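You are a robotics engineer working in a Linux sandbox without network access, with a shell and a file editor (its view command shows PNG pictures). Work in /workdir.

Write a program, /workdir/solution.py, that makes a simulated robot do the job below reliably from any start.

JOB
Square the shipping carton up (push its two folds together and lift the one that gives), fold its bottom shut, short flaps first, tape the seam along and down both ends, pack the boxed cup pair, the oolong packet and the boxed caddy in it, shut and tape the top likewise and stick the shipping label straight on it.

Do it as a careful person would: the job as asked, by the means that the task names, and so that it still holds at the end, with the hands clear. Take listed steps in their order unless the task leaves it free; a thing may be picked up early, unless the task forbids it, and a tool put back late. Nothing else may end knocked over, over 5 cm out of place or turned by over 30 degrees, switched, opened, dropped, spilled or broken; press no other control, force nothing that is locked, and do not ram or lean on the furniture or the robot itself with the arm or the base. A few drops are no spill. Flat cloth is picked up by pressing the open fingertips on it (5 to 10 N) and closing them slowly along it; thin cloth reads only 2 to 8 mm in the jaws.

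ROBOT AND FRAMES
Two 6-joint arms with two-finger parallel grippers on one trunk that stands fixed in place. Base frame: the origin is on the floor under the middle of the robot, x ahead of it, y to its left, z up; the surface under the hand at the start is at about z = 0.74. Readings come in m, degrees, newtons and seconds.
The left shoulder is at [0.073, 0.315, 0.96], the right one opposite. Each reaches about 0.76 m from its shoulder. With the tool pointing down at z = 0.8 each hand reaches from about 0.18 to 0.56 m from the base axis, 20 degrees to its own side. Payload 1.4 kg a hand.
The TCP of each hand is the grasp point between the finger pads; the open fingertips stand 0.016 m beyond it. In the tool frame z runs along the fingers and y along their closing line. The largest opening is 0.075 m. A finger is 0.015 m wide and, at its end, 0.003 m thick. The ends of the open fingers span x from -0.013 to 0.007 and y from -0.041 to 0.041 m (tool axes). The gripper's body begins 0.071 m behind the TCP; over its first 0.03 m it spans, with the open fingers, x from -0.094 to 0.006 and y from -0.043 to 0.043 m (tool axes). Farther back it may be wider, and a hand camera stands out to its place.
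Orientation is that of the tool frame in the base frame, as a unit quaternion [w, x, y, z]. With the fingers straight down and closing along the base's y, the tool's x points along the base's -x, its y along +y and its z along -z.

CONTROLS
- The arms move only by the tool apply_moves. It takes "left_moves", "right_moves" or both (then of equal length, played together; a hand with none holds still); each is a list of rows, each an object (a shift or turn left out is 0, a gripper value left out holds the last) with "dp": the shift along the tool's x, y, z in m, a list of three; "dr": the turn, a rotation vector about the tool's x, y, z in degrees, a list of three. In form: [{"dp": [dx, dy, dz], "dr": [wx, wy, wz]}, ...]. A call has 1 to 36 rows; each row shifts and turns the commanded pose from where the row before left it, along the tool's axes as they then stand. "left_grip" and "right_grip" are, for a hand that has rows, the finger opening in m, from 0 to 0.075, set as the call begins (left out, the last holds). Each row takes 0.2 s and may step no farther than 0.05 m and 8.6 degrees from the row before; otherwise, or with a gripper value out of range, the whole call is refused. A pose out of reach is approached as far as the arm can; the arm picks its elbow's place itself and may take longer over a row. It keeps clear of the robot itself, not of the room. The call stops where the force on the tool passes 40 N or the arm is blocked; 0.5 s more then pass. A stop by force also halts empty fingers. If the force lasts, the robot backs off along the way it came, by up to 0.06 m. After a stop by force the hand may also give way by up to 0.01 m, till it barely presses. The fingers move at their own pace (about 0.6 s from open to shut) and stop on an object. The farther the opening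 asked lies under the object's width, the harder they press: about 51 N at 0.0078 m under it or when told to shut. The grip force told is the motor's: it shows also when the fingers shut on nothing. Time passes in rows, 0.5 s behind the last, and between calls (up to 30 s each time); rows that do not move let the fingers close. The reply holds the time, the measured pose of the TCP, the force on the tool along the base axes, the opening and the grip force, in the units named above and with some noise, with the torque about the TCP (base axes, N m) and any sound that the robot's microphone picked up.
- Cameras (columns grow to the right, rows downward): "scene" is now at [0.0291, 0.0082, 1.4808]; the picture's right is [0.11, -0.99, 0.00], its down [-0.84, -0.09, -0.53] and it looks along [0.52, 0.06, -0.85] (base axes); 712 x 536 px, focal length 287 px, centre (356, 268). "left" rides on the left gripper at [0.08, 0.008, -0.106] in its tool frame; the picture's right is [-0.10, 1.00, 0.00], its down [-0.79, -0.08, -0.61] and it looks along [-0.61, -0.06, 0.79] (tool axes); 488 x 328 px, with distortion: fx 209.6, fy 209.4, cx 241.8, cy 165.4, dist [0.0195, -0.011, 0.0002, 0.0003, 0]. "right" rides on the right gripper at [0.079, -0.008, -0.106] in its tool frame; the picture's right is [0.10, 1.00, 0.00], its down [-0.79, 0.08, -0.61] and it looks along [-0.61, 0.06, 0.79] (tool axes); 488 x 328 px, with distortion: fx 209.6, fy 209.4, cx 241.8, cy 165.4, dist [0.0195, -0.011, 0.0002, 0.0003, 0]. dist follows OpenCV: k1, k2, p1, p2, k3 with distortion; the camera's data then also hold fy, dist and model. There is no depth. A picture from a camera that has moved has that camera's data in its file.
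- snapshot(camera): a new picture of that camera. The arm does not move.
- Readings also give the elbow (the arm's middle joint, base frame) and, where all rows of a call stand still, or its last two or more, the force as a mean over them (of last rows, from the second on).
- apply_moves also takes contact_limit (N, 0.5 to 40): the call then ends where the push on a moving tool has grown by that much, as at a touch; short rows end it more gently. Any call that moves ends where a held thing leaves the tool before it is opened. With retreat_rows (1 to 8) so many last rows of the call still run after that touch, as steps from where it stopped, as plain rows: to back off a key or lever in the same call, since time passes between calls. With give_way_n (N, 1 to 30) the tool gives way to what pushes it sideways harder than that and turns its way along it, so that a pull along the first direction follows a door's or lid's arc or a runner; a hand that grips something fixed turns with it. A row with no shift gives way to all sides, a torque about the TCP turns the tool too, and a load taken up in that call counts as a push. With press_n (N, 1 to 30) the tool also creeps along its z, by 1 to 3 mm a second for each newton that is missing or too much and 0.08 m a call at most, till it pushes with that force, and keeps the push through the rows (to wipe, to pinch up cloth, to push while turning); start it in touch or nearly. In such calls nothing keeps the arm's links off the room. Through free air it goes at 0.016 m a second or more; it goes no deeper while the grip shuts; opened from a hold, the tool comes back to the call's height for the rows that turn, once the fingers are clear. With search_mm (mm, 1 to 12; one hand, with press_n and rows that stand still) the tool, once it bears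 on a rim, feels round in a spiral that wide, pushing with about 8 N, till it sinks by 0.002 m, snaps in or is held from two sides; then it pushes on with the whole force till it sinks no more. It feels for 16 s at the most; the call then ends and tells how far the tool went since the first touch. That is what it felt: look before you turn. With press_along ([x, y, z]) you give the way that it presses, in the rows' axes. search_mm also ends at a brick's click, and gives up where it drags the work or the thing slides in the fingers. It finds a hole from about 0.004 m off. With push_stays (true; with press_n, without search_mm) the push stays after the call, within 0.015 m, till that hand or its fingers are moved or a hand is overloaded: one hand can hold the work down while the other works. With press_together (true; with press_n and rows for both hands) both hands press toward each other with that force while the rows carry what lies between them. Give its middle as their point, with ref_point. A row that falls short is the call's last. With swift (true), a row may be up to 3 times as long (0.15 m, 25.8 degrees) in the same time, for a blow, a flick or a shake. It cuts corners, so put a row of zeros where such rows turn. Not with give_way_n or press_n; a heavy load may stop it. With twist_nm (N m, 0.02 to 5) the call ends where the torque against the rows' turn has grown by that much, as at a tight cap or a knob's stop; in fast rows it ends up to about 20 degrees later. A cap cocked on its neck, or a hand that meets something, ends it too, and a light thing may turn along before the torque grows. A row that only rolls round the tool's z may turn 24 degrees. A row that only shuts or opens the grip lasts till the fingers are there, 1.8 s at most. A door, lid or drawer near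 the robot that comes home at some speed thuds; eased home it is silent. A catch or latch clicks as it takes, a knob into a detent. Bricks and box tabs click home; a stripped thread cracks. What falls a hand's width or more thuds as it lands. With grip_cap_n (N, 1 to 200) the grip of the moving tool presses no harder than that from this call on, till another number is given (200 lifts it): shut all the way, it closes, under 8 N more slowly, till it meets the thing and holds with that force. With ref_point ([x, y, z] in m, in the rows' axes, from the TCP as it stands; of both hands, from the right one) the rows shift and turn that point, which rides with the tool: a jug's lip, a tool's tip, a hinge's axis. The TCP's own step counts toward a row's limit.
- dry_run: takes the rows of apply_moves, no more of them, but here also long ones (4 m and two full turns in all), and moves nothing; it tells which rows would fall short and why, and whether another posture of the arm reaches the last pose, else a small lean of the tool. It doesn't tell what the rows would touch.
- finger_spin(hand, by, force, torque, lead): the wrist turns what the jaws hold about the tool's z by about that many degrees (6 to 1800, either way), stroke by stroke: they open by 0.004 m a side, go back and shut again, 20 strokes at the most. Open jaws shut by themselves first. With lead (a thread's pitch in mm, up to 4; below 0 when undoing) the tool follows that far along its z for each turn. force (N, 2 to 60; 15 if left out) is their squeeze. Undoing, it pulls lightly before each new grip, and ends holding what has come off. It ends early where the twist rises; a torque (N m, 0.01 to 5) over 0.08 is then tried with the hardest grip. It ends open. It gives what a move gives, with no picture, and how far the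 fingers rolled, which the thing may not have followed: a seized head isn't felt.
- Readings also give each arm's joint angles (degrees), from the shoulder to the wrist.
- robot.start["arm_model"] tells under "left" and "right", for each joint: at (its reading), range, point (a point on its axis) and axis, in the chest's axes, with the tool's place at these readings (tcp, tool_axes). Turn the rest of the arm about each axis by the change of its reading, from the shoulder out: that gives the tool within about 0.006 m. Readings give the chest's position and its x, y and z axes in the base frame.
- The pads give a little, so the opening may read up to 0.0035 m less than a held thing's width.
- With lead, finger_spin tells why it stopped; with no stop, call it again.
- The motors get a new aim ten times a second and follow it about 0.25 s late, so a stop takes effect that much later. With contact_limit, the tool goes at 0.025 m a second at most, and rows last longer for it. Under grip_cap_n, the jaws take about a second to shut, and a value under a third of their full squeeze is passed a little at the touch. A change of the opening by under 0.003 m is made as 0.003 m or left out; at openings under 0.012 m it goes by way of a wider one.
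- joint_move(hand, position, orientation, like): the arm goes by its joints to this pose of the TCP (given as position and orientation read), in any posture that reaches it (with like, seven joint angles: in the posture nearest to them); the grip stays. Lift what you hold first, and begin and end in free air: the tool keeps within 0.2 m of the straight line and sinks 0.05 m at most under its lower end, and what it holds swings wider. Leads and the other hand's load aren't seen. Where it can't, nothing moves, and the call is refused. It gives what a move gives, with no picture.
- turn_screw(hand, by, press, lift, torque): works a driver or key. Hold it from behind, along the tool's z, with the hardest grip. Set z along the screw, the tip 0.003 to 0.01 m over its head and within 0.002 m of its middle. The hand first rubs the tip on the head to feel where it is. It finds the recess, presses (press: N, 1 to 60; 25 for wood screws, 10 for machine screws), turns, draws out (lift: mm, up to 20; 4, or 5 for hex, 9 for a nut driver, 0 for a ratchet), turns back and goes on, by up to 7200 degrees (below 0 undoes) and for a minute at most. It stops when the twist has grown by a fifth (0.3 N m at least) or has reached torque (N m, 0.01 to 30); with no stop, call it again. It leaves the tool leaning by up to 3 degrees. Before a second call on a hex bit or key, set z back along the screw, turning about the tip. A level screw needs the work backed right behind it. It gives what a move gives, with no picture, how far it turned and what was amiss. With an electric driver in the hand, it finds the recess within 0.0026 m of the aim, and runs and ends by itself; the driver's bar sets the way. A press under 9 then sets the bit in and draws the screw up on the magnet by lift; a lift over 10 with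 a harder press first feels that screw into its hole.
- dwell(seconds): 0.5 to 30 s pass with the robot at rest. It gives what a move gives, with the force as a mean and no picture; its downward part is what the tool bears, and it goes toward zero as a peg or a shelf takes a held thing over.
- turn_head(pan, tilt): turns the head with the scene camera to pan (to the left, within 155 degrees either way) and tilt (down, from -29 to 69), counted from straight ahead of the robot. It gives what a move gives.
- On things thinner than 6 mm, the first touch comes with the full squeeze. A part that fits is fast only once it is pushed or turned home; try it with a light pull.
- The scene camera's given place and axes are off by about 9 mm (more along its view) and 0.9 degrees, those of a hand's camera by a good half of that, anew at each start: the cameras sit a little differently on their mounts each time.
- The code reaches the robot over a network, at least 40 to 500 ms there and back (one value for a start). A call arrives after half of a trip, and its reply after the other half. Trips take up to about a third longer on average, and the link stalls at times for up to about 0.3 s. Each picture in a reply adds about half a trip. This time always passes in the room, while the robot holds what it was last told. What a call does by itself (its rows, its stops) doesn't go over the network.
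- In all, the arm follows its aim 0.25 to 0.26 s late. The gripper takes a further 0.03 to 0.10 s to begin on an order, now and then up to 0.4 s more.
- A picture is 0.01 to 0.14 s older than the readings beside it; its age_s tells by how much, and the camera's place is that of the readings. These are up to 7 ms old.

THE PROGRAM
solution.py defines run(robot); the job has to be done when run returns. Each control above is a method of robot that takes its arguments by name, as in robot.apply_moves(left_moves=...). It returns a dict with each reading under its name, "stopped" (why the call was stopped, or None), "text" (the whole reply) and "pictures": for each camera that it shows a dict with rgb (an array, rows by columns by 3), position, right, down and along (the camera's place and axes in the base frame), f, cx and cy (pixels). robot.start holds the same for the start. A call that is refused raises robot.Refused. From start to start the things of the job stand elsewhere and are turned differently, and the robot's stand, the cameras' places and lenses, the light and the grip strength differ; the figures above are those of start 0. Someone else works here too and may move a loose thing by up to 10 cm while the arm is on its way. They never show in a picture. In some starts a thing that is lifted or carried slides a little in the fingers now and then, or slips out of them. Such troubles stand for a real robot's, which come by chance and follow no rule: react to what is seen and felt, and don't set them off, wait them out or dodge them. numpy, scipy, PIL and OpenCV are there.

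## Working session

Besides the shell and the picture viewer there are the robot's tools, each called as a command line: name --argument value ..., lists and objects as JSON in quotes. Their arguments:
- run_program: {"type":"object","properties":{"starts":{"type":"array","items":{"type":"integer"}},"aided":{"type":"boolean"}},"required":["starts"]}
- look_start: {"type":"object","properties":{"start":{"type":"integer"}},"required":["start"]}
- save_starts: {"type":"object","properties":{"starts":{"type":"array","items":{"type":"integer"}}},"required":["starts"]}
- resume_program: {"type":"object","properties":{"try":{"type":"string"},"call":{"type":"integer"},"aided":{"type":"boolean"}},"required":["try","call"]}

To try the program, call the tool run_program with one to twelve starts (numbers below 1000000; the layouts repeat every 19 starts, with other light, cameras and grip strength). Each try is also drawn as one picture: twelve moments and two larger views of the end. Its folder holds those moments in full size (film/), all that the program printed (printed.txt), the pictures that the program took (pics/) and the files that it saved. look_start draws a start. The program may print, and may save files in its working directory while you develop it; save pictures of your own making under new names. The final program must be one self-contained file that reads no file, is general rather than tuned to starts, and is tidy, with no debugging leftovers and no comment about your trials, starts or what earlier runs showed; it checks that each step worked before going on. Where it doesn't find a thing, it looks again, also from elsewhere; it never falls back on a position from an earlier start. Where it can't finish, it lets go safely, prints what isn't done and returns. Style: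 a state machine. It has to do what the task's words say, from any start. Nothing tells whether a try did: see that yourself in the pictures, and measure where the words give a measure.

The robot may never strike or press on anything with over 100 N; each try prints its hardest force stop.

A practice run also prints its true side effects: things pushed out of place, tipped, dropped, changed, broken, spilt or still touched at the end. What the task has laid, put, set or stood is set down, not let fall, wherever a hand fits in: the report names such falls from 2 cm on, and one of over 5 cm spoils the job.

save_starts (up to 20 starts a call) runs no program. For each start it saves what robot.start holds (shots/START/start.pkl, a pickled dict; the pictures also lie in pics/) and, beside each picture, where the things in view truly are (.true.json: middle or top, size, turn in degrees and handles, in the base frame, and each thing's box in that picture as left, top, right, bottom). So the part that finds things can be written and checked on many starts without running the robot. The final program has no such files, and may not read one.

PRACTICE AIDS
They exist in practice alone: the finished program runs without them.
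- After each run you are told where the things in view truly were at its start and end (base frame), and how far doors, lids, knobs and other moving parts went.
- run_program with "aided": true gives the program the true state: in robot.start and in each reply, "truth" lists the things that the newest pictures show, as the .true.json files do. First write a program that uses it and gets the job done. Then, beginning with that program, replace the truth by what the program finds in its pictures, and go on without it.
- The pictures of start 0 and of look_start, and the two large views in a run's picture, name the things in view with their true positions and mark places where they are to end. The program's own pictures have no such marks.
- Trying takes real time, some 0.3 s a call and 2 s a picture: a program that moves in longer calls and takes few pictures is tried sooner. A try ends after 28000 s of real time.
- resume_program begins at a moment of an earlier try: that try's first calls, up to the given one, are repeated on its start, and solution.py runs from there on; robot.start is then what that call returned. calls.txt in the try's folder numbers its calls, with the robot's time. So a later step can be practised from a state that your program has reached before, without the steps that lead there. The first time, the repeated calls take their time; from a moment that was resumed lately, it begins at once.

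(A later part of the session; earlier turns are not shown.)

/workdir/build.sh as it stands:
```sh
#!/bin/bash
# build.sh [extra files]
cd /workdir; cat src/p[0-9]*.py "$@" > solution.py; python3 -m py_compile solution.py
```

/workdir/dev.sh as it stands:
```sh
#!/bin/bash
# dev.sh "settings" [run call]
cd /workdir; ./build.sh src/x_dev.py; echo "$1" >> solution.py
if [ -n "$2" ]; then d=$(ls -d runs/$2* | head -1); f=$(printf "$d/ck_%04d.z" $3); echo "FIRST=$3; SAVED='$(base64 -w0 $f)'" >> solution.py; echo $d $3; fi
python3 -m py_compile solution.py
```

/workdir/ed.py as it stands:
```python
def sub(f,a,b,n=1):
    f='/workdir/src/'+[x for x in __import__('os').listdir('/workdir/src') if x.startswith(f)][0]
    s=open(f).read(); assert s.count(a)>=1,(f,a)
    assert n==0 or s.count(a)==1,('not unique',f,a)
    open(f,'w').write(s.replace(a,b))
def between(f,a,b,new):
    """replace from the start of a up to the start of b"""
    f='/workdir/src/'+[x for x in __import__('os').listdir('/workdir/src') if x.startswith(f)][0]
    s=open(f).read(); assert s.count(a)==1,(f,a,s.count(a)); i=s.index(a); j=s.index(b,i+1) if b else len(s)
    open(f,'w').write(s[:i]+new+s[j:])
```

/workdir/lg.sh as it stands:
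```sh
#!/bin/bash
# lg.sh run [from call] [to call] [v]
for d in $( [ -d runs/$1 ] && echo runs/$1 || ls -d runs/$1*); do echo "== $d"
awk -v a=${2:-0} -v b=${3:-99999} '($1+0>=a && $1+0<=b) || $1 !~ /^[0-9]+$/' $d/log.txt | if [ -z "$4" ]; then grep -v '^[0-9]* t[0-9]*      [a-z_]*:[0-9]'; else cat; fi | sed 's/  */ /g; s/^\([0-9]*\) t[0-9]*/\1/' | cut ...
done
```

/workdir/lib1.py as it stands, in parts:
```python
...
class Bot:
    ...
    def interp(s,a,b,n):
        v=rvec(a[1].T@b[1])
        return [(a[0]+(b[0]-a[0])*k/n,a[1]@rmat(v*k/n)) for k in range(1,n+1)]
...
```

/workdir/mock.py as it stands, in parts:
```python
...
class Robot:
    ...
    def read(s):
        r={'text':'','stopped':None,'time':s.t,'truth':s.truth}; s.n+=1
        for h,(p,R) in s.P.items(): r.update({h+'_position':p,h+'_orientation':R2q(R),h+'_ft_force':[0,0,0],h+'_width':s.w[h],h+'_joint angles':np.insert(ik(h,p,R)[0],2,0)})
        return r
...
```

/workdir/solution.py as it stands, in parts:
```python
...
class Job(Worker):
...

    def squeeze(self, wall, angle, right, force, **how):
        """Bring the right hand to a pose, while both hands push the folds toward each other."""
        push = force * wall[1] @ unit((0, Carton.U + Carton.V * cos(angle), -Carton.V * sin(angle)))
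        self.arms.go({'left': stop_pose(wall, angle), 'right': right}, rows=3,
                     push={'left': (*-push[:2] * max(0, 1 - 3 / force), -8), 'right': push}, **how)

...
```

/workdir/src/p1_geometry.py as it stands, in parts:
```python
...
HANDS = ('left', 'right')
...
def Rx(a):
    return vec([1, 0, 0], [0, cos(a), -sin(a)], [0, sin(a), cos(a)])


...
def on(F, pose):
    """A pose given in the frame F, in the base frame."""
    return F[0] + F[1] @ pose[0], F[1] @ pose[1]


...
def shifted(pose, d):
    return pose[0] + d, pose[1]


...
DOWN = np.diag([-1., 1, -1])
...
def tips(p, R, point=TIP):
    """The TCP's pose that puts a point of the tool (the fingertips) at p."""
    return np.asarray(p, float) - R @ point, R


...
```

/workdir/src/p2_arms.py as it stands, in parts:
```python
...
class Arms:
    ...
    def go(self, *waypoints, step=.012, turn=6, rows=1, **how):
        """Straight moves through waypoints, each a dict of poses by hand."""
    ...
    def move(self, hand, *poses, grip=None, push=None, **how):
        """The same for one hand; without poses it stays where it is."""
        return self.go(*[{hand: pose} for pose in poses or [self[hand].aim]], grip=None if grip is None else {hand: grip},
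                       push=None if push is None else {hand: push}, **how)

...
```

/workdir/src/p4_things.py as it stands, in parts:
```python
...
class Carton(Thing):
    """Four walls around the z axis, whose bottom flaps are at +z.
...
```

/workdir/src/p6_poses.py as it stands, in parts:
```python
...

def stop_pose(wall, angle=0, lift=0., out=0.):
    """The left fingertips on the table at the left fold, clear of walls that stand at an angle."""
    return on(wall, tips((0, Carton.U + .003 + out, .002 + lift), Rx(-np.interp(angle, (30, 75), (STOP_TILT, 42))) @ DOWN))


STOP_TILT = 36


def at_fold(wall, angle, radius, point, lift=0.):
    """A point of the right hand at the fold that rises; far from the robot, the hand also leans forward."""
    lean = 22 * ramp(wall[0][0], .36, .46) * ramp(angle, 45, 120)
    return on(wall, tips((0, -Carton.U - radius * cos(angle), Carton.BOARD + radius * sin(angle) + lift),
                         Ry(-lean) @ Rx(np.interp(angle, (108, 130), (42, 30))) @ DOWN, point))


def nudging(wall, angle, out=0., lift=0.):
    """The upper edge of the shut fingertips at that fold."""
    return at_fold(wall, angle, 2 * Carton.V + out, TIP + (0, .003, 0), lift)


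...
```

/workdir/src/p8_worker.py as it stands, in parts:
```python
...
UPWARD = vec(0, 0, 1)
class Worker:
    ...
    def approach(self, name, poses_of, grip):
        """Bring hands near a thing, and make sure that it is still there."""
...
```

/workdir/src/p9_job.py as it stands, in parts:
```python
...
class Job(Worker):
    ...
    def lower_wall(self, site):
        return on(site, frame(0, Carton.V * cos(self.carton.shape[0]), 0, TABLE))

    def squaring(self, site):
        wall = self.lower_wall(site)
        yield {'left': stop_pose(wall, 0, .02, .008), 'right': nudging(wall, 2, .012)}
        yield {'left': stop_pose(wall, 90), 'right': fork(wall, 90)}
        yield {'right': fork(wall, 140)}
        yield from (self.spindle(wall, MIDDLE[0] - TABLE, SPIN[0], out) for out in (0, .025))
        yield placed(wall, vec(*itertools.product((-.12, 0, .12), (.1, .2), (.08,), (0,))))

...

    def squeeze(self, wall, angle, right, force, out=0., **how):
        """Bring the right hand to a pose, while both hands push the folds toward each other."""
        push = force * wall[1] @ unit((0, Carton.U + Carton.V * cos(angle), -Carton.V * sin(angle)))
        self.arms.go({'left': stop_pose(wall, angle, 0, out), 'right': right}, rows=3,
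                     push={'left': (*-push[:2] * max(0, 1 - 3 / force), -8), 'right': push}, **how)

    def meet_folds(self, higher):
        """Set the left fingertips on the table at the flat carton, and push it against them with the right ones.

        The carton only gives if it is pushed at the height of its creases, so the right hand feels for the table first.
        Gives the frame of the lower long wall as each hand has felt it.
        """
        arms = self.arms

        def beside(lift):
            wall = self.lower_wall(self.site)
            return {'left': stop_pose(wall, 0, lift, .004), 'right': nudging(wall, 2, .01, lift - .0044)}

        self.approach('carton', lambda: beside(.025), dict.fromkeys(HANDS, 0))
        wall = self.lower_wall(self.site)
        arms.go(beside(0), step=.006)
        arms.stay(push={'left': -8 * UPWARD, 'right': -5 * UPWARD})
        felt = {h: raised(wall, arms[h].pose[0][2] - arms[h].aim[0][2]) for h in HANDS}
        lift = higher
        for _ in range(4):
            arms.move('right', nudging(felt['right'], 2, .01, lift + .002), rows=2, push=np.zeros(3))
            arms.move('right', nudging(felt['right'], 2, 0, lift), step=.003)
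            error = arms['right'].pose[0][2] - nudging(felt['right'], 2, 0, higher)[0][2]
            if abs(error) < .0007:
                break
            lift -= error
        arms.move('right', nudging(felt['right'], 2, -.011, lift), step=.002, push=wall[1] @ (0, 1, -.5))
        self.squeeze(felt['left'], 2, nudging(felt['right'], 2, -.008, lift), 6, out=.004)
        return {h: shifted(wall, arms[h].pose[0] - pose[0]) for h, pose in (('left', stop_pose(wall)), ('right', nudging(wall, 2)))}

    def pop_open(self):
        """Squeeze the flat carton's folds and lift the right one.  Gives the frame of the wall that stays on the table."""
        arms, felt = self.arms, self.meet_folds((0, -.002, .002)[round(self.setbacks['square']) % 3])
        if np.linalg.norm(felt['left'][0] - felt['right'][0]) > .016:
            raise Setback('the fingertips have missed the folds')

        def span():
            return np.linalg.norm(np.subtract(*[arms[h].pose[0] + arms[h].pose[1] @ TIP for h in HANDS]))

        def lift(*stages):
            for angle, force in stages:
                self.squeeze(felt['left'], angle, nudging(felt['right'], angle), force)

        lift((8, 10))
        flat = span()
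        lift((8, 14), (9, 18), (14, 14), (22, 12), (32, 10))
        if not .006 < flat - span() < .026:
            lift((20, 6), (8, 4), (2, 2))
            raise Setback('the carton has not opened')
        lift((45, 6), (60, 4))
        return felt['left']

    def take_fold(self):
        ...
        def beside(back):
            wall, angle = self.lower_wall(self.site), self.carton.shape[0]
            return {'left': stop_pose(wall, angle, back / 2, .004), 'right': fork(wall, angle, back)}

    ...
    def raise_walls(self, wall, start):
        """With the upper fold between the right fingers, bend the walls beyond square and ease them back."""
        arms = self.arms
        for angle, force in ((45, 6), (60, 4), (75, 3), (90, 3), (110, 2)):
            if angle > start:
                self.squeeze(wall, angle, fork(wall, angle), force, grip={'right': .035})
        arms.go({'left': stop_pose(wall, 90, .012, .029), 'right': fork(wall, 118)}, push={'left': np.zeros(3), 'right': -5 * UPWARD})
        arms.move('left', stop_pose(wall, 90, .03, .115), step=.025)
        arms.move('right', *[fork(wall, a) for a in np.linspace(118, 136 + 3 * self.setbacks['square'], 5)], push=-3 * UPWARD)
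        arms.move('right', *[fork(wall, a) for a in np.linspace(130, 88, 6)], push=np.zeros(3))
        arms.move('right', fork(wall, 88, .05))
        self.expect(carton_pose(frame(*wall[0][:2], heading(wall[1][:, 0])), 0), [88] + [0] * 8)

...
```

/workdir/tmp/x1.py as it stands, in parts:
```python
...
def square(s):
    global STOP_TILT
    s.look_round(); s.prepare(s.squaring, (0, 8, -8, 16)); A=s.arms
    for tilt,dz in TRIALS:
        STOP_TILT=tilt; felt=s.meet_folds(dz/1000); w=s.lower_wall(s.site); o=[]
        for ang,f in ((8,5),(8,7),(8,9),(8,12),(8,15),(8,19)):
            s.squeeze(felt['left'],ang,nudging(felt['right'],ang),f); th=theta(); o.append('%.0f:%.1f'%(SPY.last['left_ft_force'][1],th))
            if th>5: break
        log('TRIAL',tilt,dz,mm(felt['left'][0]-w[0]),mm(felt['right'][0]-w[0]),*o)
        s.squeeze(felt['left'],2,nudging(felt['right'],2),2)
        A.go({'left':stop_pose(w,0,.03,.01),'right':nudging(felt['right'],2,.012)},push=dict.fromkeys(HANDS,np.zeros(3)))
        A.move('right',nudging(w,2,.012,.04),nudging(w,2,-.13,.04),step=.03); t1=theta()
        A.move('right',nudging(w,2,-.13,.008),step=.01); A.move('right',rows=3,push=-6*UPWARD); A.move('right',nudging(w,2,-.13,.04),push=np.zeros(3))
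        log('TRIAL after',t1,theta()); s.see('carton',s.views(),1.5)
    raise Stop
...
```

resume_program --try "067_start17" --call 113 --aided true

```text
start 17: the program ran to its end; ended at 624 s after 374 calls; force stops 0; side effects: none; picture: runs/068_start17/film.png
truly, at the start (base frame, m): shipping carton middle [0.385, 0.075, 0.742], turned -90.0 degrees; boxed cup pair middle [0.258, 0.332, 0.759], turned 117.0 degrees; shipping carton inside top [0.343, 0.075, 0.813], turned -90.0 degrees; oolong packet middle [0.493, 0.249, 0.757], turned 159.0 degrees; boxed caddy middle [0.468, 0.356, 0.76], turned -118.0 degrees; shipping label middle [0.578, -0.335, 0.815], turned -90.0 degrees; shipping carton back bottom flap middle [0.301, -0.065, 0.751], turned to 0.0 degrees (shut 90.0, open 0.0); shipping carton front bottom flap middle [0.301, 0.075, 0.742], turned to 0.0 degrees (shut 90.0, open 0.0); shipping carton back wall middle [0.385, -0.065, 0.751], turned to 178.0 degrees (shut 90.0, open 0.0); shipping carton left bottom flap middle [0.305, 0.105, 0.748], turned to 0.0 degrees (shut 90.0, open 0.0); shipping carton left wall middle [0.385, 0.105, 0.748], turned to 2.0 degrees (shut 90.0, open 0.0); shipping carton left top flap middle [0.465, 0.105, 0.748], turned to 0.0 degrees (shut 90.0, open 0.0); shipping carton back top flap middle [0.469, -0.065, 0.751], turned to 0.0 degrees (shut 90.0, open 0.0); shipping carton front top flap middle [0.469, 0.075, 0.742], turned to 0.0 degrees (shut 90.0, open 0.0); millstone lid middle [0.295, 0.51, 0.752], turned 90.0 degrees; millstone bowl middle [0.425, 0.524, 0.771], turned -30.0 degrees
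truly, at the end (base frame, m): shipping carton middle [0.4, 0.185, 0.742], turned -90.0 degrees; boxed cup pair middle [0.258, 0.332, 0.759], turned 117.0 degrees; shipping carton inside top [0.358, 0.185, 0.813], turned -90.0 degrees; oolong packet middle [0.493, 0.443, 0.757], turned -60.0 degrees; boxed caddy middle [0.294, 0.421, 0.76], turned -30.0 degrees; shipping label middle [0.582, -0.335, 0.827], turned -90.0 degrees; shipping carton back wall middle [0.4, 0.046, 0.751], turned to 178.0 degrees (shut 90.0, open 0.0); shipping carton back bottom flap middle [0.317, 0.045, 0.751], turned to 0.0 degrees (shut 90.0, open 0.0); shipping carton back top flap middle [0.484, 0.046, 0.751], turned to 0.0 degrees (shut 90.0, open 0.0); shipping carton left wall middle [0.4, 0.216, 0.748], turned to 2.0 degrees (shut 90.0, open 0.0); shipping carton left bottom flap middle [0.32, 0.216, 0.748], turned to 0.0 degrees (shut 90.0, open 0.0); shipping carton left top flap middle [0.48, 0.216, 0.748], turned to 0.0 degrees (shut 90.0, open 0.0); shipping carton front bottom flap middle [0.316, 0.185, 0.742], turned to 0.3 degrees (shut 90.0, open 0.0); shipping carton front top flap middle [0.484, 0.185, 0.742], turned to 0.0 degrees (shut 90.0, open 0.0); carton leaflet middle [0.625, 0.055, 0.886], turned -90.0 degrees; millstone bowl middle [0.425, 0.524, 0.771], turned -30.0 degrees
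truly, parts that move: shipping carton back bottom flap turns from 90 (shut) to 0 (open) degrees: 0 at the start, 0 to 0 on the way, 0 at the end; shipping carton front bottom flap turns from 90 (shut) to 0 (open) degrees: 0 at the start, 0 to 0.4 on the way, 0.3 at the end; shipping carton back wall turns from 90 (shut) to 0 (open) degrees: 178 at the start, 173.4 to 178 on the way, 178 at the end; shipping carton left bottom flap turns from 90 (shut) to 0 (open) degrees: 0 at the start, 0 to 0 on the way, 0 at the end; shipping carton left wall turns from 90 (shut) to 0 (open) degrees: 2 at the start, 2 to 6.6 on the way, 2 at the end; shipping carton left top flap turns from 90 (shut) to 0 (open) degrees: 0 at the start, 0 to 0 on the way, 0 at the end; shipping carton back top flap turns from 90 (shut) to 0 (open) degrees: 0 at the start, 0 to 0 on the way, 0 at the end; shipping carton front top flap turns from 90 (shut) to 0 (open) degrees: 0 at the start, 0 to 0 on the way, 0 at the end
```

```bash
cd /workdir; grep 'TRIAL\|>>' runs/068_start17/log.txt | cut -c1-150; grep 'meet_folds\|squeeze' runs/068_start17/log.txt | grep -v approach | sed 's/  */ /g; s/\] \[[-0-9 ]*\] F/] F/g' | cut -d' ' -f1,4- | cut -c1-150 | head -32
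```

```text
180 t307 TRIAL 36 0 [-4 2 -2] [1 7 -4] 4:2.0 6:2.0 8:2.0 11:2.0 14:2.0 16:2.0
188 t316 TRIAL after 2.0 2.0
215 t342 TRIAL 36 -2 [-6 2 -3] [-0 6 -4] 5:2.0 6:2.0 7:2.0 10:2.0 13:2.0 18:2.0
223 t352 TRIAL after 2.0 2.0
252 t381 TRIAL 36 2 [-4 3 -2] [3 7 -3] 5:2.0 6:2.0 9:2.0 11:2.0 14:2.0 17:2.0
260 t390 TRIAL after 2.0 2.0
291 t422 TRIAL 36 -4 [-4 2 -3] [4 7 -5] 5:2.0 6:2.0 8:2.0 10:2.0 13:2.0 17:2.0
299 t431 TRIAL after 2.0 2.0
326 t457 TRIAL 28 0 [-6 3 -3] [1 8 -4] 4:2.0 6:2.0 8:2.0 10:2.0 13:2.0 18:2.0
334 t466 TRIAL after 2.0 2.0
365 t497 TRIAL 44 0 [-1 6 -2] [1 12 -3] -0:2.0 1:2.0 4:2.0 8:2.0 9:2.0 16:2.0
373 t507 TRIAL after 2.0 2.0
400 t532 TRIAL 36 4 [-4 3 -2] [2 8 -0] 4:2.0 6:2.0 7:2.0 11:2.0 14:2.0 16:6.6
408 t542 TRIAL after 2.0 2.0
439 t573 TRIAL 28 -4 [-5 2 -3] [7 8 -4] 4:2.0 6:2.0 9:2.0 12:2.0 13:2.0 18:2.0
447 t583 TRIAL after 2.0 2.0
478 t614 TRIAL 44 -4 [-2 7 -2] [5 12 -4] 2:2.0 1:2.0 5:2.0 7:2.0 10:2.0 15:2.0
486 t624 TRIAL after 2.0 2.0
163 l[386 256 754] e[-5 -2 -1] F[1 3 4] w0 r[383 -122 753] e[-3 -1 -1] F[-2 -2 1] w0
164 l[385 258 752] e[-5 -1 -3] F[1 3 11] w0 r[383 -122 752] e[-3 -2 -2] F[-1 -2 6] w0
165 l[385 258 752] e[-5 -1 -3] F[-0 3 11] w0 r[382 -123 754] e[-4 -2 -4] F[1 -0 -2] w0
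166 l[385 258 752] e[-5 -1 -3] F[0 2 12] w0 r[385 -111 755] e[-1 -0 -1] F[-2 -1 0] w0
167 l[385 258 752] e[-5 -1 -3] F[0 4 11] w0 r[388 -106 754] e[2 -6 -2] F[-2 -4 3] w0
168 l[386 257 752] e[-4 -2 1] F[1 5 12] w0 r[387 -104 754] e[1 -1 -1] F[0 -4 -0] w0
169 l[386 256 753] e[-0 -0 1] F[2 4 8] w0 r[390 -104 764] e[2 -2 -5] F[-0 -4 -2] w0
171 l[384 256 753] e[-1 -1 0] F[2 6 8] w0 r[390 -103 766] e[3 -1 -3] F[-1 -4 -2] w0
173 l[384 255 753] e[-1 -2 0] F[1 8 7] w0 r[390 -103 766] e[3 -0 -3] F[1 -8 -2] w0
175 l[384 254 753] e[-2 -2 1] F[1 11 7] w0 r[391 -103 767] e[3 -0 -2] F[-0 -9 -2] w0
177 l[384 254 753] e[-1 -3 1] F[1 14 8] w0 r[391 -102 768] e[4 1 -1] F[2 -13 -1] w0
179 l[384 253 754] e[-2 -4 1] F[0 16 7] w0 r[391 -101 768] e[4 2 -1] F[1 -16 -1] w0
181 l[385 258 752] e[-1 1 -0] F[1 2 7] w0 r[391 -105 754] e[4 -2 -1] F[-1 -1 1] w0
196 l[385 261 754] e[-6 -2 -1] F[-0 1 4] w0 r[390 -116 756] e[1 -0 2] F[-1 0 0] w0
197 l[385 263 752] e[-6 -0 -3] F[0 1 9] w0 r[390 -117 752] e[0 -1 -2] F[-0 -1 6] w0
198 l[385 263 752] e[-6 -0 -3] F[0 0 10] w0 r[387 -117 756] e[-3 -0 -1] F[1 0 -2] w0
199 l[385 263 752] e[-6 -0 -3] F[0 1 10] w0 r[390 -105 757] e[0 1 2] F[-3 -2 2] w0
200 l[385 262 752] e[-6 -0 -3] F[-1 1 10] w0 r[390 -117 756] e[1 -1 1] F[1 1 -1] w0
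201 l[385 263 752] e[-6 -0 -3] F[-0 1 11] w0 r[390 -106 755] e[0 1 3] F[-3 -1 2] w0
202 l[385 263 752] e[-6 -0 -3] F[-1 1 9] w0 r[391 -102 754] e[1 -7 2] F[-3 -8 5] w0
203 l[385 260 752] e[-6 -2 0] F[-0 4 10] w0 r[389 -100 754] e[-0 -2 2] F[0 -5 1] w0
204 l[385 261 753] e[-0 0 0] F[2 5 7] w0 r[391 -100 766] e[2 -2 -2] F[2 -2 -2] w0
206 l[384 260 753] e[-1 -1 0] F[2 6 8] w0 r[390 -100 767] e[1 -1 -2] F[2 -4 -2] w0
208 l[384 259 753] e[-1 -1 1] F[0 7 6] w0 r[390 -99 767] e[1 -0 -1] F[3 -7 -2] w0
210 l[384 258 753] e[-1 -2 1] F[2 10 8] w0 r[390 -99 767] e[0 -0 -1] F[2 -8 -2] w0
212 l[384 258 754] e[-1 -3 1] F[3 13 8] w0 r[390 -98 768] e[1 1 -0] F[3 -14 -2] w0
214 l[384 257 754] e[-1 -4 2] F[3 18 8] w0 r[390 -97 769] e[1 2 0] F[3 -16 -2] w0
216 l[384 261 752] e[-1 1 -0] F[-1 0 8] w0 r[388 -101 755] e[-2 -1 1] F[-1 -3 1] w0
231 l[385 264 754] e[-5 -2 -1] F[1 2 5] w0 r[386 -114 755] e[-1 -1 1] F[-0 -0 1] w0
232 l[386 266 752] e[-5 0 -3] F[1 2 12] w0 r[386 -115 752] e[-1 -1 -2] F[-1 0 6] w0
233 l[386 266 752] e[-5 0 -3] F[-0 2 12] w0 r[387 -114 762] e[-0 -0 2] F[2 1 -1] w0
234 l[386 266 752] e[-4 0 -3] F[0 2 12] w0 r[387 -103 761] e[-1 1 3] F[-2 -1 1] w0
```

```bash
cd /workdir && cat > tmp/e.py <<'EOF'
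from ed import *
between('p9','    def meet_folds','    def pop_open','''    def meet_folds(self, higher):
        """Set the left fingertips on the table at the flat carton, and push it against them with the right ones.

        The carton only gives if it is pushed at the height of its creases, and it rocks if the right fold is pushed down.
        Gives the frame of the lower long wall as each hand has felt it.
        """
        arms = self.arms

        def beside(lift):
            wall = self.lower_wall(self.site)
            return {'left': stop_pose(wall, 0, lift, .004), 'right': nudging(wall, 2, .012, lift + higher)}

        def felt(hand, pose):
            return shifted(wall, arms[hand].pose[0] - pose[0])

        self.approach('carton', lambda: beside(.025), dict.fromkeys(HANDS, 0))
        wall = self.lower_wall(self.site)
        arms.go(beside(0), step=.006)
        arms.move('left', rows=3, push=-7 * UPWARD)
        gap, off = (arms['left'].pose[0] - stop_pose(wall)[0]) @ wall[1][:, 1], np.zeros(3)
        for attempt in range(4):
            if attempt:
                arms.move('right', shifted(nudging(wall, 2, .012, higher), -off))
            arms.move('right', shifted(nudging(wall, 2, .002, higher), -off), step=.0025)
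            error = arms['right'].pose[0] - nudging(wall, 2, .002, higher)[0]
            off += error
            if abs(error[2]) < .001:
                break
        pose = shifted(nudging(wall, 2, -gap - .001, higher), -off)
        arms.move('right', pose, step=.002)
        arms.go({'left': arms['left'].aim, 'right': pose}, rows=4, push={'left': wall[1] @ (0, -3, -7), 'right': wall[1] @ (0, 6, .5)})
        return {'left': felt('left', stop_pose(wall)), 'right': felt('right', nudging(wall, 2))}

''')
sub('p9',"def squeeze(self, wall, angle, right, force, out=0., **how):","def squeeze(self, wall, angle, right, force, **how):")
sub('p9',"self.arms.go({'left': stop_pose(wall, angle, 0, out), 'right': right}, rows=3,","self.arms.go({'left': stop_pose(wall, angle), 'right': right}, rows=3,")
EOF
python3 tmp/e.py;  ./dev.sh "$(cat tmp/x1.py)
TRIALS=[(36,0),(36,2),(36,-2),(44,0),(44,2),(28,1),(36,4),(52,1),(36,1)]" 067_start17 113
```

```text
runs/067_start17 113
```

resume_program --try "067_start17" --call 113 --aided true

```text
start 17: the program ran to its end; ended at 836 s after 573 calls; force stops 0; side effects: none; picture: runs/069_start17/film.png
truly, at the start (base frame, m): shipping carton middle [0.385, 0.075, 0.742], turned -90.0 degrees; boxed cup pair middle [0.258, 0.332, 0.759], turned 117.0 degrees; shipping carton inside top [0.343, 0.075, 0.813], turned -90.0 degrees; oolong packet middle [0.493, 0.249, 0.757], turned 159.0 degrees; boxed caddy middle [0.468, 0.356, 0.76], turned -118.0 degrees; shipping label middle [0.578, -0.335, 0.815], turned -90.0 degrees; shipping carton back bottom flap middle [0.301, -0.065, 0.751], turned to 0.0 degrees (shut 90.0, open 0.0); shipping carton front bottom flap middle [0.301, 0.075, 0.742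], turned to 0.0 degrees (shut 90.0, open 0.0); shipping carton back wall middle [0.385, -0.065, 0.751], turned to 178.0 degrees (shut 90.0, open 0.0); shipping carton left bottom flap middle [0.305, 0.105, 0.748], turned to 0.0 degrees (shut 90.0, open 0.0); shipping carton left wall middle [0.385, 0.105, 0.748], turned to 2.0 degrees (shut 90.0, open 0.0); shipping carton left top flap middle [0.465, 0.105, 0.748], turned to 0.0 degrees (shut 90.0, open 0.0); shipping carton back top flap middle [0.469, -0.065, 0.751], turned to 0.0 degrees (shut 90.0, open 0.0); shipping carton front top flap middle [0.469, 0.075, 0.742], turned to 0.0 degrees (shut 90.0, open 0.0); millstone lid middle [0.295, 0.51, 0.752], turned 90.0 degrees; millstone bowl middle [0.425, 0.524, 0.771], turned -30.0 degrees
truly, at the end (base frame, m): shipping carton middle [0.402, 0.083, 0.742], turned -82.0 degrees; boxed cup pair middle [0.258, 0.332, 0.759], turned 117.0 degrees; shipping carton inside top [0.36, 0.078, 0.813], turned -82.0 degrees; oolong packet middle [0.493, 0.443, 0.757], turned -60.0 degrees; boxed caddy middle [0.29, 0.421, 0.76], turned -30.0 degrees; shipping label middle [0.582, -0.335, 0.827], turned -90.0 degrees; shipping carton back wall middle [0.421, -0.055, 0.751], turned to 178.0 degrees (shut 90.0, open 0.0); shipping carton back bottom flap middle [0.338, -0.067, 0.75], turned to 0.1 degrees (shut 90.0, open 0.0); shipping carton back top flap middle [0.504, -0.044, 0.75], turned to 0.1 degrees (shut 90.0, open 0.0); shipping carton left wall middle [0.397, 0.113, 0.748], turned to 2.0 degrees (shut 90.0, open 0.0); shipping carton front bottom flap middle [0.318, 0.072, 0.742], turned to 0.1 degrees (shut 90.0, open 0.0); shipping carton front top flap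 middle [0.485, 0.095, 0.742], turned to 0.0 degrees (shut 90.0, open 0.0); shipping carton left top flap middle [0.476, 0.124, 0.748], turned to 0.0 degrees (shut 90.0, open 0.0); shipping carton left bottom flap middle [0.318, 0.102, 0.748], turned to 0.0 degrees (shut 90.0, open 0.0); carton leaflet middle [0.625, 0.055, 0.886], turned -90.0 degrees; red tape gun middle [0.36, -0.268, 0.769], turned -44.0 degrees
truly, parts that move: shipping carton back bottom flap turns from 90 (shut) to 0 (open) degrees: 0 at the start, 0 to 0.1 on the way, 0.1 at the end; shipping carton front bottom flap turns from 90 (shut) to 0 (open) degrees: 0 at the start, 0 to 0.1 on the way, 0.1 at the end; shipping carton back wall turns from 90 (shut) to 0 (open) degrees: 178 at the start, 170.5 to 178 on the way, 178 at the end; shipping carton left bottom flap turns from 90 (shut) to 0 (open) degrees: 0 at the start, 0 to 0 on the way, 0 at the end; shipping carton left wall turns from 90 (shut) to 0 (open) degrees: 2 at the start, 2 to 9.5 on the way, 2 at the end; shipping carton left top flap turns from 90 (shut) to 0 (open) degrees: 0 at the start, 0 to 0 on the way, 0 at the end; shipping carton back top flap turns from 90 (shut) to 0 (open) degrees: 0 at the start, 0 to 0.1 on the way, 0.1 at the end; shipping carton front top flap turns from 90 (shut) to 0 (open) degrees: 0 at the start, 0 to 0 on the way, 0 at the end
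squaring the carton: the carton is not where it was
```

```bash
cd /workdir; grep 'TRIAL [0-9]\|>>' runs/069_start17/log.txt | cut -c1-150; grep 'meet_folds' runs/069_start17/log.txt | grep -v approach | grep -o ' r\[.*' | sed 's/  */ /g; s/\] \[[-0-9 ]*\] F/] F/g; s/ w0//' | head -24 | paste -sd' ' | fold -w 200
```

```text
177 t303 TRIAL 36 0 [-7 2 -2] [-1 5 -1] 5:2.0 7:2.0 8:2.0 12:4.0 13:6.4
213 t341 TRIAL 36 2 [-4 2 -2] [-3 6 0] 4:2.0 6:2.0 8:2.0 10:2.0 13:9.3
249 t378 TRIAL 36 -2 [-4 3 -2] [1 7 -2] 4:2.0 6:2.0 7:2.0 11:2.0 13:2.0 16:2.0
281 t410 TRIAL 44 0 [4 8 -2] [-3 12 -2] 1:2.0 1:2.0 3:2.3 5:4.9 8:5.0 12:5.0
315 t444 TRIAL 44 2 [-3 5 -2] [3 8 2] 4:2.0 5:2.0 7:2.0 8:2.0 9:2.0 1:2.0
347 t475 TRIAL 28 1 [-5 3 -2] [5 6 3] 2:2.0 4:2.0 7:2.0 -0:2.0 1:2.0 1:2.0
415 t560 TRIAL 36 0 [-5 1 -2] [-4 5 -2] 6:2.0 7:2.0 9:2.0 11:2.0 15:2.0 18:2.0
445 t590 TRIAL 36 2 [-5 3 -2] [2 7 2] 4:2.0 6:2.0 7:2.1 10:8.6
479 t625 TRIAL 36 -2 [-5 4 -2] [3 7 -3] 2:2.0 4:2.0 4:2.0 9:2.0 10:2.0 12:2.0
509 t656 TRIAL 44 0 [-4 6 -2] [2 9 -0] 2:2.0 2:2.0 4:3.3 7:7.3
543 t689 TRIAL 44 2 [-1 4 -2] [2 7 2] 6:2.0 9:2.0 9:2.0 10:2.0 6:2.0 5:2.0
575 t722 TRIAL 28 1 [-6 4 -2] [-1 8 1] 3:2.0 4:2.0 6:2.0 8:3.0 10:8.5
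609 t756 TRIAL 36 4 [-6 6 -2] [-3 10 4] 2:2.0 3:2.0 5:2.0 3:2.0 0:2.0 1:2.0
639 t787 TRIAL 52 1 [-2 6 -2] [3 10 2] 2:2.0 6:2.0 7:3.1 8:9.5
677 t826 TRIAL 36 1 [-7 3 -2] [5 7 4] 3:2.0 5:2.0 7:2.0 8:2.0 1:2.0 1:2.0
 r[387 -122 759] e[1 -1 0] F[0 0 2]  r[388 -112 759] e[1 -1 1] F[-1 -1 1]  r[386 -107 757] e[1 -2 -1] F[1 -1 1]  r[386 -104 758] e[0 -0 0] F[-1 -5 2]  r[390 -118 764] e[2 0 3] F[0 -0 1]  r[390 -107 76
5] e[1 1 5] F[-2 0 -0]  r[388 -119 758] e[1 0 2] F[-0 1 2]  r[389 -107 759] e[2 2 3] F[-2 -1 2]  r[386 -111 758] e[-1 -0 1] F[-1 0 0]  r[393 -107 763] e[4 1 4] F[-1 -1 0]  r[386 -103 759] e[1 -1 2] F[
2 -1 -1]  r[385 -100 759] e[1 2 2] F[2 -5 0]  r[387 -115 757] e[-2 -0 1] F[-0 0 1]  r[389 -105 758] e[-0 0 2] F[-2 -1 2]  r[390 -105 757] e[0 0 3] F[-2 0 1]  r[389 -106 757] e[-0 -1 3] F[-2 -0 0]  r[3
89 -98 755] e[0 -1 2] F[-1 -1 1]  r[390 -96 756] e[1 1 3] F[-3 -7 1]  r[389 -108 758] e[1 1 -0] F[-1 -0 1]  r[392 -97 759] e[3 3 1] F[-1 0 1]  r[385 -90 756] e[0 0 -1] F[2 -1 1]  r[385 -86 757] e[-0 4
 -1] F[-1 -5 -0]  r[386 -100 763] e[-0 0 2] F[0 0 1]  r[388 -90 764] e[2 0 4] F[-2 -1 2]
```

```bash
cd /workdir && cat > tmp/e.py <<'EOF'
from ed import *
sub('p6',"Rx(np.interp(angle, (108, 130), (42, 30)))","Rx(np.interp(angle, (25, 70, 108, 130), (RT, 42, 42, 30)))")
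sub('p6',"STOP_TILT = 36","STOP_TILT, RT = 50, 55")
EOF
python3 tmp/e.py; sed -i 's/for tilt,dz in TRIALS:/for tilt,dz,RT in TRIALS:/; s/global STOP_TILT/global STOP_TILT,RT/; s/log(.TRIAL.,tilt,dz,/log("TRIAL",tilt,dz,RT,/; s/o.append(.*$/o.append("%d\/%.0f:%.1f"%(f,SPY.last["left_ft_force"][1],th))/' tmp/x1.py; sed -i 's/th=theta(); o.append/th=theta(); o.append/' tmp/x1.py; grep -n append tmp/x1.py;  ./dev.sh "$(cat tmp/x1.py)
TRIALS=[(50,0,55),(50,2,55),(50,4,55),(50,-2,55),(45,1,55),(56,1,55),(50,6,55),(45,3,55),(56,3,55),(50,-4,55)]" 067_start17 113
```

```text
10:            s.squeeze(felt['left'],ang,nudging(felt['right'],ang),f); th=theta(); o.append("%d/%.0f:%.1f"%(f,SPY.last["left_ft_force"][1],th))
runs/067_start17 113
```

resume_program --try "067_start17" --call 113 --aided true

```text
start 17: the program ran to its end; ended at 664 s after 395 calls; force stops 1, the hardest at 40 N; side effects: none; picture: runs/070_start17/film.png
truly, at the start (base frame, m): shipping carton middle [0.385, 0.075, 0.742], turned -90.0 degrees; boxed cup pair middle [0.258, 0.332, 0.759], turned 117.0 degrees; shipping carton inside top [0.343, 0.075, 0.813], turned -90.0 degrees; oolong packet middle [0.493, 0.249, 0.757], turned 159.0 degrees; boxed caddy middle [0.468, 0.356, 0.76], turned -118.0 degrees; shipping label middle [0.578, -0.335, 0.815], turned -90.0 degrees; shipping carton back bottom flap middle [0.301, -0.065, 0.751], turned to 0.0 degrees (shut 90.0, open 0.0); shipping carton front bottom flap middle [0.301, 0.075, 0.742], turned to 0.0 degrees (shut 90.0, open 0.0); shipping carton back wall middle [0.385, -0.065, 0.751], turned to 178.0 degrees (shut 90.0, open 0.0); shipping carton left bottom flap middle [0.305, 0.105, 0.748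], turned to 0.0 degrees (shut 90.0, open 0.0); shipping carton left wall middle [0.385, 0.105, 0.748], turned to 2.0 degrees (shut 90.0, open 0.0); shipping carton left top flap middle [0.465, 0.105, 0.748], turned to 0.0 degrees (shut 90.0, open 0.0); shipping carton back top flap middle [0.469, -0.065, 0.751], turned to 0.0 degrees (shut 90.0, open 0.0); shipping carton front top flap middle [0.469, 0.075, 0.742], turned to 0.0 degrees (shut 90.0, open 0.0); millstone lid middle [0.295, 0.51, 0.752], turned 90.0 degrees; millstone bowl middle [0.425, 0.524, 0.771], turned -30.0 degrees
truly, at the end (base frame, m): shipping carton middle [0.415, 0.146, 0.742], turned -87.0 degrees; boxed cup pair middle [0.258, 0.332, 0.759], turned 117.0 degrees; shipping carton inside top [0.373, 0.144, 0.813], turned -87.0 degrees; oolong packet middle [0.492, 0.447, 0.757], turned 121.0 degrees; boxed caddy middle [0.32, 0.397, 0.76], turned -149.0 degrees; shipping carton back wall middle [0.422, 0.006, 0.751], turned to 178.0 degrees (shut 90.0, open 0.0); shipping carton back bottom flap middle [0.338, 0.002, 0.751], turned to 0.0 degrees (shut 90.0, open 0.0); shipping carton back top flap middle [0.506, 0.01, 0.75], turned to 0.1 degrees (shut 90.0, open 0.0); shipping carton left wall middle [0.414, 0.176, 0.748], turned to 2.0 degrees (shut 90.0, open 0.0); shipping carton left bottom flap middle [0.334, 0.172, 0.748], turned to 0.0 degrees (shut 90.0, open 0.0); shipping carton left top flap middle [0.494, 0.18, 0.748], turned to 0.0 degrees (shut 90.0, open 0.0); shipping carton front bottom flap middle [0.331, 0.142, 0.742], turned to 0.3 degrees (shut 90.0, open 0.0); shipping carton front top flap middle [0.499, 0.15, 0.742], turned to 0.1 degrees (shut 90.0, open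 0.0); carton leaflet middle [0.625, 0.055, 0.886], turned -90.0 degrees; millstone bowl middle [0.425, 0.524, 0.771], turned -30.0 degrees; red tape gun middle [0.36, -0.268, 0.769], turned -44.0 degrees
truly, parts that move: shipping carton back bottom flap turns from 90 (shut) to 0 (open) degrees: 0 at the start, 0 to 0 on the way, 0 at the end; shipping carton front bottom flap turns from 90 (shut) to 0 (open) degrees: 0 at the start, 0 to 0.3 on the way, 0.3 at the end; shipping carton back wall turns from 90 (shut) to 0 (open) degrees: 178 at the start, 171.7 to 178 on the way, 178 at the end; shipping carton left bottom flap turns from 90 (shut) to 0 (open) degrees: 0 at the start, 0 to 0 on the way, 0 at the end; shipping carton left wall turns from 90 (shut) to 0 (open) degrees: 2 at the start, 2 to 8.3 on the way, 2 at the end; shipping carton left top flap turns from 90 (shut) to 0 (open) degrees: 0 at the start, 0 to 0 on the way, 0 at the end; shipping carton back top flap turns from 90 (shut) to 0 (open) degrees: 0 at the start, 0 to 0.1 on the way, 0.1 at the end; shipping carton front top flap turns from 90 (shut) to 0 (open) degrees: 0 at the start, 0 to 0.1 on the way, 0.1 at the end
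```

```bash
cd /workdir; grep 'TRIAL [0-9]\|>>\|READY\|SETB' runs/070_start17/log.txt | cut -c1-150
```

```text
178 t320 READY squaring [404 89 0] -1 ease 0.6
199 t346 TRIAL 50 0 55 [-2 1 -1] [0 4 1] 5/6:2.0 7/8:2.0 9/8:2.0 12/11:7.2
231 t380 TRIAL 50 2 55 [-2 4 -1] [3 7 2] 5/4:2.0 7/3:2.0 9/5:3.2 12/8:7.7
265 t415 TRIAL 50 4 55 [-1 4 -1] [-1 7 5] 5/6:2.0 7/7:2.0 9/11:2.0 12/14:2.0 15/16:8.3
295 t445 TRIAL 50 -2 55 [-1 5 -1] [4 9 1] 5/1:2.0 7/1:2.0 9/3:2.0 12/6:4.5 15/8:6.6
331 t483 TRIAL 45 1 55 [-4 1 -1] [-1 4 1] 5/6:2.0 7/6:2.0 9/8:2.0 12/12:5.0 15/13:5.9
367 t521 TRIAL 56 1 55 [-3 7 -1] [-1 11 0] 5/-1:2.0 7/2:2.0 9/3:2.0 12/6:4.8 15/8:6.2
404 t561   >> squeeze:1886 stopped in row 4 (left hand): the force on the tool passed its limit at 40 N (the readings are from after the stop); the co
405 t561 TRIAL 50 6 55 [-2 5 -1] [1 20 13] 5/5:2.0 7/5:2.0 9/5:2.0 12/9:2.0 15/8:2.0 19/0:2.0
437 t592 TRIAL 45 3 55 [4 5 -0] [3 9 6] 5/0:2.0 7/2:2.0 9/4:2.0 12/4:2.0 15/2:2.0 19/1:2.0
467 t623 TRIAL 56 3 55 [5 6 -1] [5 9 6] 5/1:2.0 7/3:2.0 9/4:2.0 12/7:2.0 15/8:7.5
499 t654 TRIAL 50 -4 55 [1 5 -1] [-3 9 -4] 5/2:2.0 7/3:2.0 9/5:2.0 12/8:2.0 15/10:2.0 19/14:2.0
```

```bash
cd /workdir && cat > tmp/e.py <<'EOF'
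from ed import *
sub('p6',"(RT, 42, 42, 30)","(54, 42, 42, 30)")
between('p6','def stop_pose','def at_fold','''def stop_pose(wall, lift=0., out=0.):
    """The left fingertips on the table at the left fold; wall is the frame of the long wall that lies on the table."""
    return on(wall, tips((0, Carton.U + .002 + out, .0022 + lift), Rx(-48) @ DOWN))


''')
import re
s=open('/workdir/src/p9_job.py').read()
for a,b in (("stop_pose(wall, 0, .02, .008)","stop_pose(wall, .02, .008)"),("{'left': stop_pose(wall, 90), 'right'","{'left': stop_pose(wall), 'right'"),
  ("stop_pose(wall, angle), 'right'","stop_pose(wall), 'right'"),("stop_pose(wall, 0, lift, .004)","stop_pose(wall, lift, .004)"),
  ("stop_pose(wall, angle, back / 2, .004)","stop_pose(wall, back / 2, .004)"),("stop_pose(wall, 90, .012, .029)","stop_pose(wall, .012, .029)"),
  ("stop_pose(wall, 90, .03, .115)","stop_pose(wall, .03, .115)"),("(0, -.002, .002)","(.002, .0005, .0035)"),("(9, 18)","(9, 17)")):
    assert a in s,a; s=s.replace(a,b)
open('/workdir/src/p9_job.py','w').write(s)
EOF
python3 tmp/e.py; ./lg.sh 067_start1 128 160 v | grep -v '^[0-9]* [a-z_]*:[0-9]*/[a-z_]* *$' | cut -c1-190; ./lg.sh 067_start1 595 640 v | grep -v '^[0-9]* [a-z_]*:[0-9]*/[a-z_]* *$' | cut -c1-170
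```

```text
== runs/067_start1
128 raise_walls:1944/square r[434 -104 884] e[-1 -1 -3] [-0 0 -0] F[-4 0 -0] w35
129 raise_walls:1945/square r[437 -138 917] e[-2 -2 -7] [-0 1 -0] F[-1 0 -2] w35
130 watch:1566/square l[298 126 944] e[1 1 3] [-0 -0 0] F[2 -1 -0] w0 r[373 -152 934] e[-0 0 -2] [0 -0 -0] F[3 1 1] w35
133 see square:1874 m0.83 n451 moved [-4 10 -0] carton at [409 13 813] 11 [83 0 3 -5 2 2 3 -1 3] | err [0 -0 -0] yaw 0.4 true [84 0 -0 0 1 1 -0 0 ?] tilt 0
134 prepare:1728/roll l[187 401 982] e[-4 -2 -0] [0 -0 0] F[-0 1 -3] w0 r[214 -402 978] e[1 1 0] [-0 -0 -0] F[1 -0 0] w35
134 CHECK fold_bottom 0 prepare:1728/roll
136 see look_round:1601/prepare m0.95 n150 moved [-1 -0 0] carton at [408 13 813] 11 [83 0 2 -6 3 2 0 -1 3] | err [-1 1 -0] true [? ? -0 ? ? ? ? ? ?] tilt 0
136 READY gripping [408 13 0] 11 ease 1.3
137 approach:1606/roll l[375 150 815] e[-2 0 -3] [0 1 1] F[1 1 2] w0 r[433 -129 815] e[1 -3 -3] [-0 0 -0] F[-2 0 2] w0
140 see approach:1608/roll m0.91 n472 moved [1 1 -0] carton at [409 13 813] 11 [83 2 1 0 0 2 1 1 0] | err [-0 0 -0] yaw 0.3 true [84 0 -0 0 1 1 -0 0 0] tilt 0
143 roll:1772/fold_bottom l[380 129 817] e[-3 1 -1] [-0 0 -0] F[-2 0 2] w0 r[427 -104 815] e[-2 -0 -3] [-0 1 0] F[3 -1 -1] w0
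144 roll:1773/fold_bottom l[381 126 817] e[-2 -2 -1] [-1 0 -1] F[-3 7 0] w0 r[425 -102 815] e[-4 2 -4] [-0 1 -0] F[3 -6 -2] w0
145 roll:1774/fold_bottom l[403 128 902] e[1 -0 -2] [0 -0 0] F[-2 5 -1] w0 r[395 -103 905] e[-6 6 -0] [1 1 1] F[3 -6 -0] w0
146 roll:1775/fold_bottom l[394 116 912] e[-6 -11 3] [-2 -0 -2] F[0 1 1] w0 r[391 -93 912] e[-9 13 3] [2 0 3] F[-1 -1 1] w0
147 roll:1776/fold_bottom l[393 115 874] e[-6 -12 5] [-3 1 -2] F[1 1 1] w0 r[391 -92 876] e[-9 14 8] [3 1 3] F[0 -1 2] w0
148 roll:1777/fold_bottom l[397 125 872] e[-3 -1 4] [-2 1 -0] F[0 -0 0] w0 r[394 -102 872] e[-5 4 3] [2 1 1] F[-0 -0 1] w0
149 roll:1778/fold_bottom l[398 157 869] e[-1 1 1] [-1 0 0] F[-2 -1 0] w0 r[398 -135 868] e[-1 2 -0] [0 0 0] F[-2 0 0] w0
150 watch:1566/roll l[322 159 990] e[-1 1 3] [-0 -0 0] F[1 -0 0] w0 r[318 -126 978] e[0 -1 -4] [-1 1 -0] F[1 -0 1] w0
153 MISS roll:1781/fold_bottom m0.22 n423 moved [0 0 0] carton at [405 10 860] 0 [83 2 1 0 0 2 1 1 0] | err [-36 -10 50] yaw -30.3 true [71 0 -0 0 1 1 0 1 0] tilt 180
153 SETBACK fold_bottom the carton has not rolled over
154 back_off:1831 
155 back_off:1832 l[318 169 1039] e[1 3 -4] [0 1 0] F[-2 0 -2] w0
156 back_off:1831 
157 back_off:1832 r[308 -134 1038] e[0 -1 1] [0 -1 -0] F[0 1 -2] w0
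158 back_off:1838 l[191 402 982] e[0 -1 0] [0 -0 0] F[0 1 1] w0 r[213 -402 973] e[-1 1 -5] [0 1 -0] F[0 0 1] w0
159 CHECK fold_bottom 0 prepare:1728/roll
== runs/067_start1
595 slide:1721/prepare l[398 183 822] e[-0 -1 1] [-1 0 1] F[2 0 -1] w0 r[400 -45 822] e[2 -1 1] [0 -0 -0] F[-2 -1 1] w0
596 slide:1722/prepare l[398 216 872] e[0 2 1] [-1 0 1] F[-1 -1 -1] w0 r[401 -72 873] e[3 1 2] [0 -0 0] F[-0 0 -1] w0
597 prepare:1728/fold_flaps l[187 403 983] e[-4 0 1] [-2 0 2] F[2 1 1] w0 r[210 -400 981] e[-3 3 3] [-0 1 0] F[2 0 0] w0
597 CHECK fold_top 3 prepare:1728/fold_flaps
599 see look_round:1601/prepare m0.98 n157 moved [-1 -2 0] carton at [404 68 790] 1 [90 83 85 93 89 2 1 5 -1] | err [142 -0 0] true [? 2 ? ? ? ? ? ? ?] tilt 90
599 READY folding [404 68 0] 1 ease 1.3
600 approach:1606/fold_flaps l[382 218 901] e[-1 2 -4] [-1 1 0] F[-2 -1 0] w0 r[341 -76 909] e[-4 -2 -2] [-1 1 -1] F[-0 -0 2] w75
603 see approach:1608/fold_flaps m0.94 n334 moved [-0 2 0] carton at [404 70 790] 1 [90 83 85 93 89 4 -0 8 -0] | err [-2 0 0] yaw 0.0 true [90 2 0 -1 7 ? 90 90 ?] tilt 90
606 fold_flaps:1985/fold_top l[389 162 903] e[6 24 20] [-2 2 5] F[-8 20 14] w0 r[414 -30 902] e[70 -38 12] [-3 -9 -15] F[1 -20 6] w75
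607 fold_flaps:1987/fold_top l[374 161 831] e[-5 17 -4] [-0 4 4] F[-3 9 10] w0 r[373 -47 802] e[32 -50 -43] [-11 0 -15] F[3 -10 2] w75
608 fold_flaps:1992/fold_top l[443 169 892] e[8 16 -7] [3 -1 3] F[-2 1 -1] w0 r[326 -24 804] e[-15 -26 -41] [-7 8 -5] F[0 -2 1] w75
609 fold_flaps:1992/fold_top l[455 173 823] e[24 29 -12] [5 -5 6] F[3 6 5] w0 r[321 -25 802] e[-20 -28 -42] [-8 9 -5] F[-0 -4 2] w75
610 fold_flaps:1996/fold_top l[452 173 819] e[21 28 -16] [5 -4 6] F[4 6 4] w0 r[326 -22 809] e[-25 -27 -44] [-8 10 -4] F[-4 -8 4] w67
611 fold_flaps:1996/fold_top l[447 175 808] e[16 31 -27] [7 -3 6] F[4 6 2] w0 r[333 -23 809] e[-32 -27 -46] [-8 10 -2] F[-8 -8 4] w50
612 fold_flaps:1996/fold_top l[448 176 808] e[17 32 -27] [7 -3 6] F[3 7 3] w0 r[345 -22 813] e[-31 -24 -39] [-6 10 -1] F[-7 -10 4] w34
613 fold_flaps:1996/fold_top l[448 176 808] e[17 32 -27] [7 -3 6] F[2 8 3] w0 r[355 -22 816] e[-27 -22 -32] [-5 9 -1] F[-9 -12 7] w24
615 fold_flaps:1998/fold_top l[426 177 787] e[-4 33 -48] [11 3 5] F[0 1 1] w0 r[338 -5 840] e[-9 -11 -20] [-4 5 -3] F[-0 -0 -2] w70
616 fold_flaps:2000/fold_top l[417 167 788] e[-14 23 -47] [10 4 4] F[0 0 1] w0 r[348 -61 900] e[3 -0 1] [0 -1 -0] F[0 1 -2] w70
617 fold_flaps:2003/fold_top l[416 167 787] e[-15 23 -48] [10 4 4] F[-0 -0 1] w0 r[316 71 903] e[-2 -1 -3] [-1 1 -1] F[-1 -2 0] w0
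618 fold_flaps:2004/fold_top l[416 167 787] e[-15 23 -48] [9 4 4] F[-1 0 1] w0
619 push_flap:2027/fold_flaps l[416 167 787] e[-15 23 -48] [9 4 4] F[-0 -1 1] w0 r[341 74 901] e[-0 2 0] [1 0 0] F[-3 -2 -0] w0
620 push_flap:2033/fold_flaps l[382 164 776] e[-49 20 -59] [10 13 3] F[1 -0 0] w0 r[370 64 889] e[17 -9 -5] [-1 -2 -2] F[-2 -2 0] w0
621 push_flap:2033/fold_flaps l[392 164 776] e[-39 20 -59] [10 10 3] F[-1 0 -0] w0 r[372 61 849] e[-3 -12 -15] [-3 1 -1] F[-3 -3 1] w0
622 fold_flaps:2007/fold_top l[439 219 900] e[-1 5 -5] [1 1 0] F[-2 -1 -0] w0 r[372 62 849] e[-3 -11 -15] [-3 1 -0] F[-3 -2 2] w0
623 fold_flaps:2008/fold_top r[358 51 821] e[-20 -22 -29] [-6 4 2] F[-2 2 9] w0
625 MISS fold_flaps:2011/fold_top m0.21 n217 moved [0 0 0] carton at [404 70 790] 1 [90 83 85 93 89 90 90 90 0] | err [-85 8 0] yaw 24.1 true [90 1 0 -1 20 ? ? ? ?] tilt 
626 fold_flaps:2013/fold_top l[505 147 903] e[-0 3 -2] [-1 1 1] F[4 3 0] w0 r[333 21 783] e[-44 -52 -67] [-13 10 2] F[-2 0 1] w0
627 fold_flaps:2014/fold_top r[333 21 783] e[-44 -52 -67] [-13 10 2] F[-1 0 0] w0
628 push_flap:2027/fold_flaps l[493 146 910] e[3 2 1] [0 -0 1] F[4 2 -0] w0 r[333 21 783] e[-44 -52 -67] [-13 10 2] F[-0 0 1] w0
629 push_flap:2033/fold_flaps l[455 141 902] e[-18 -3 -6] [0 6 0] F[4 3 0] w0 r[352 9 784] e[-25 -64 -66] [-14 7 -1] F[-3 -1 1] w0
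630 push_flap:2033/fold_flaps l[415 142 878] e[-18 -2 -11] [0 6 0] F[5 1 0] w0 r[349 12 782] e[-28 -61 -68] [-14 8 -1] F[-1 -1 1] w0
631 push_flap:2033/fold_flaps l[408 145 847] e[-9 2 -11] [2 3 1] F[0 0 1] w0 r[337 11 778] e[-40 -62 -72] [-14 10 1] F[-1 -1 1] w0
633 fold_flaps:2017/fold_top l[456 144 905] e[2 0 2] [1 -1 1] F[-4 -2 0] w0 r[338 64 887] e[-8 -9 -12] [-2 2 -0] F[0 -1 -1] w0
634 fold_flaps:2019/fold_top l[452 228 933] e[-1 4 0] [0 0 0] F[-3 -2 -1] w0 r[351 -4 934] e[4 3 5] [1 -1 -0] F[1 2 0] w0
635 watch:1566/fold_flaps l[343 181 940] e[1 2 3] [-2 1 1] F[2 1 1] w0 r[351 -34 930] e[-1 0 -3] [-0 1 -0] F[-2 -1 -0] w0
638 MISS fold_flaps:2021/fold_top m0.05 n440 moved [0 0 0] carton at [404 70 790] 1 [90 83 85 93 89 88 88 52 52] | err [-87 49 0] yaw 5.2 true [90 2 0 -1 8 ? ? ? ?] tilt 
638 SETBACK fold_top the flaps are not folded in
638 END
```

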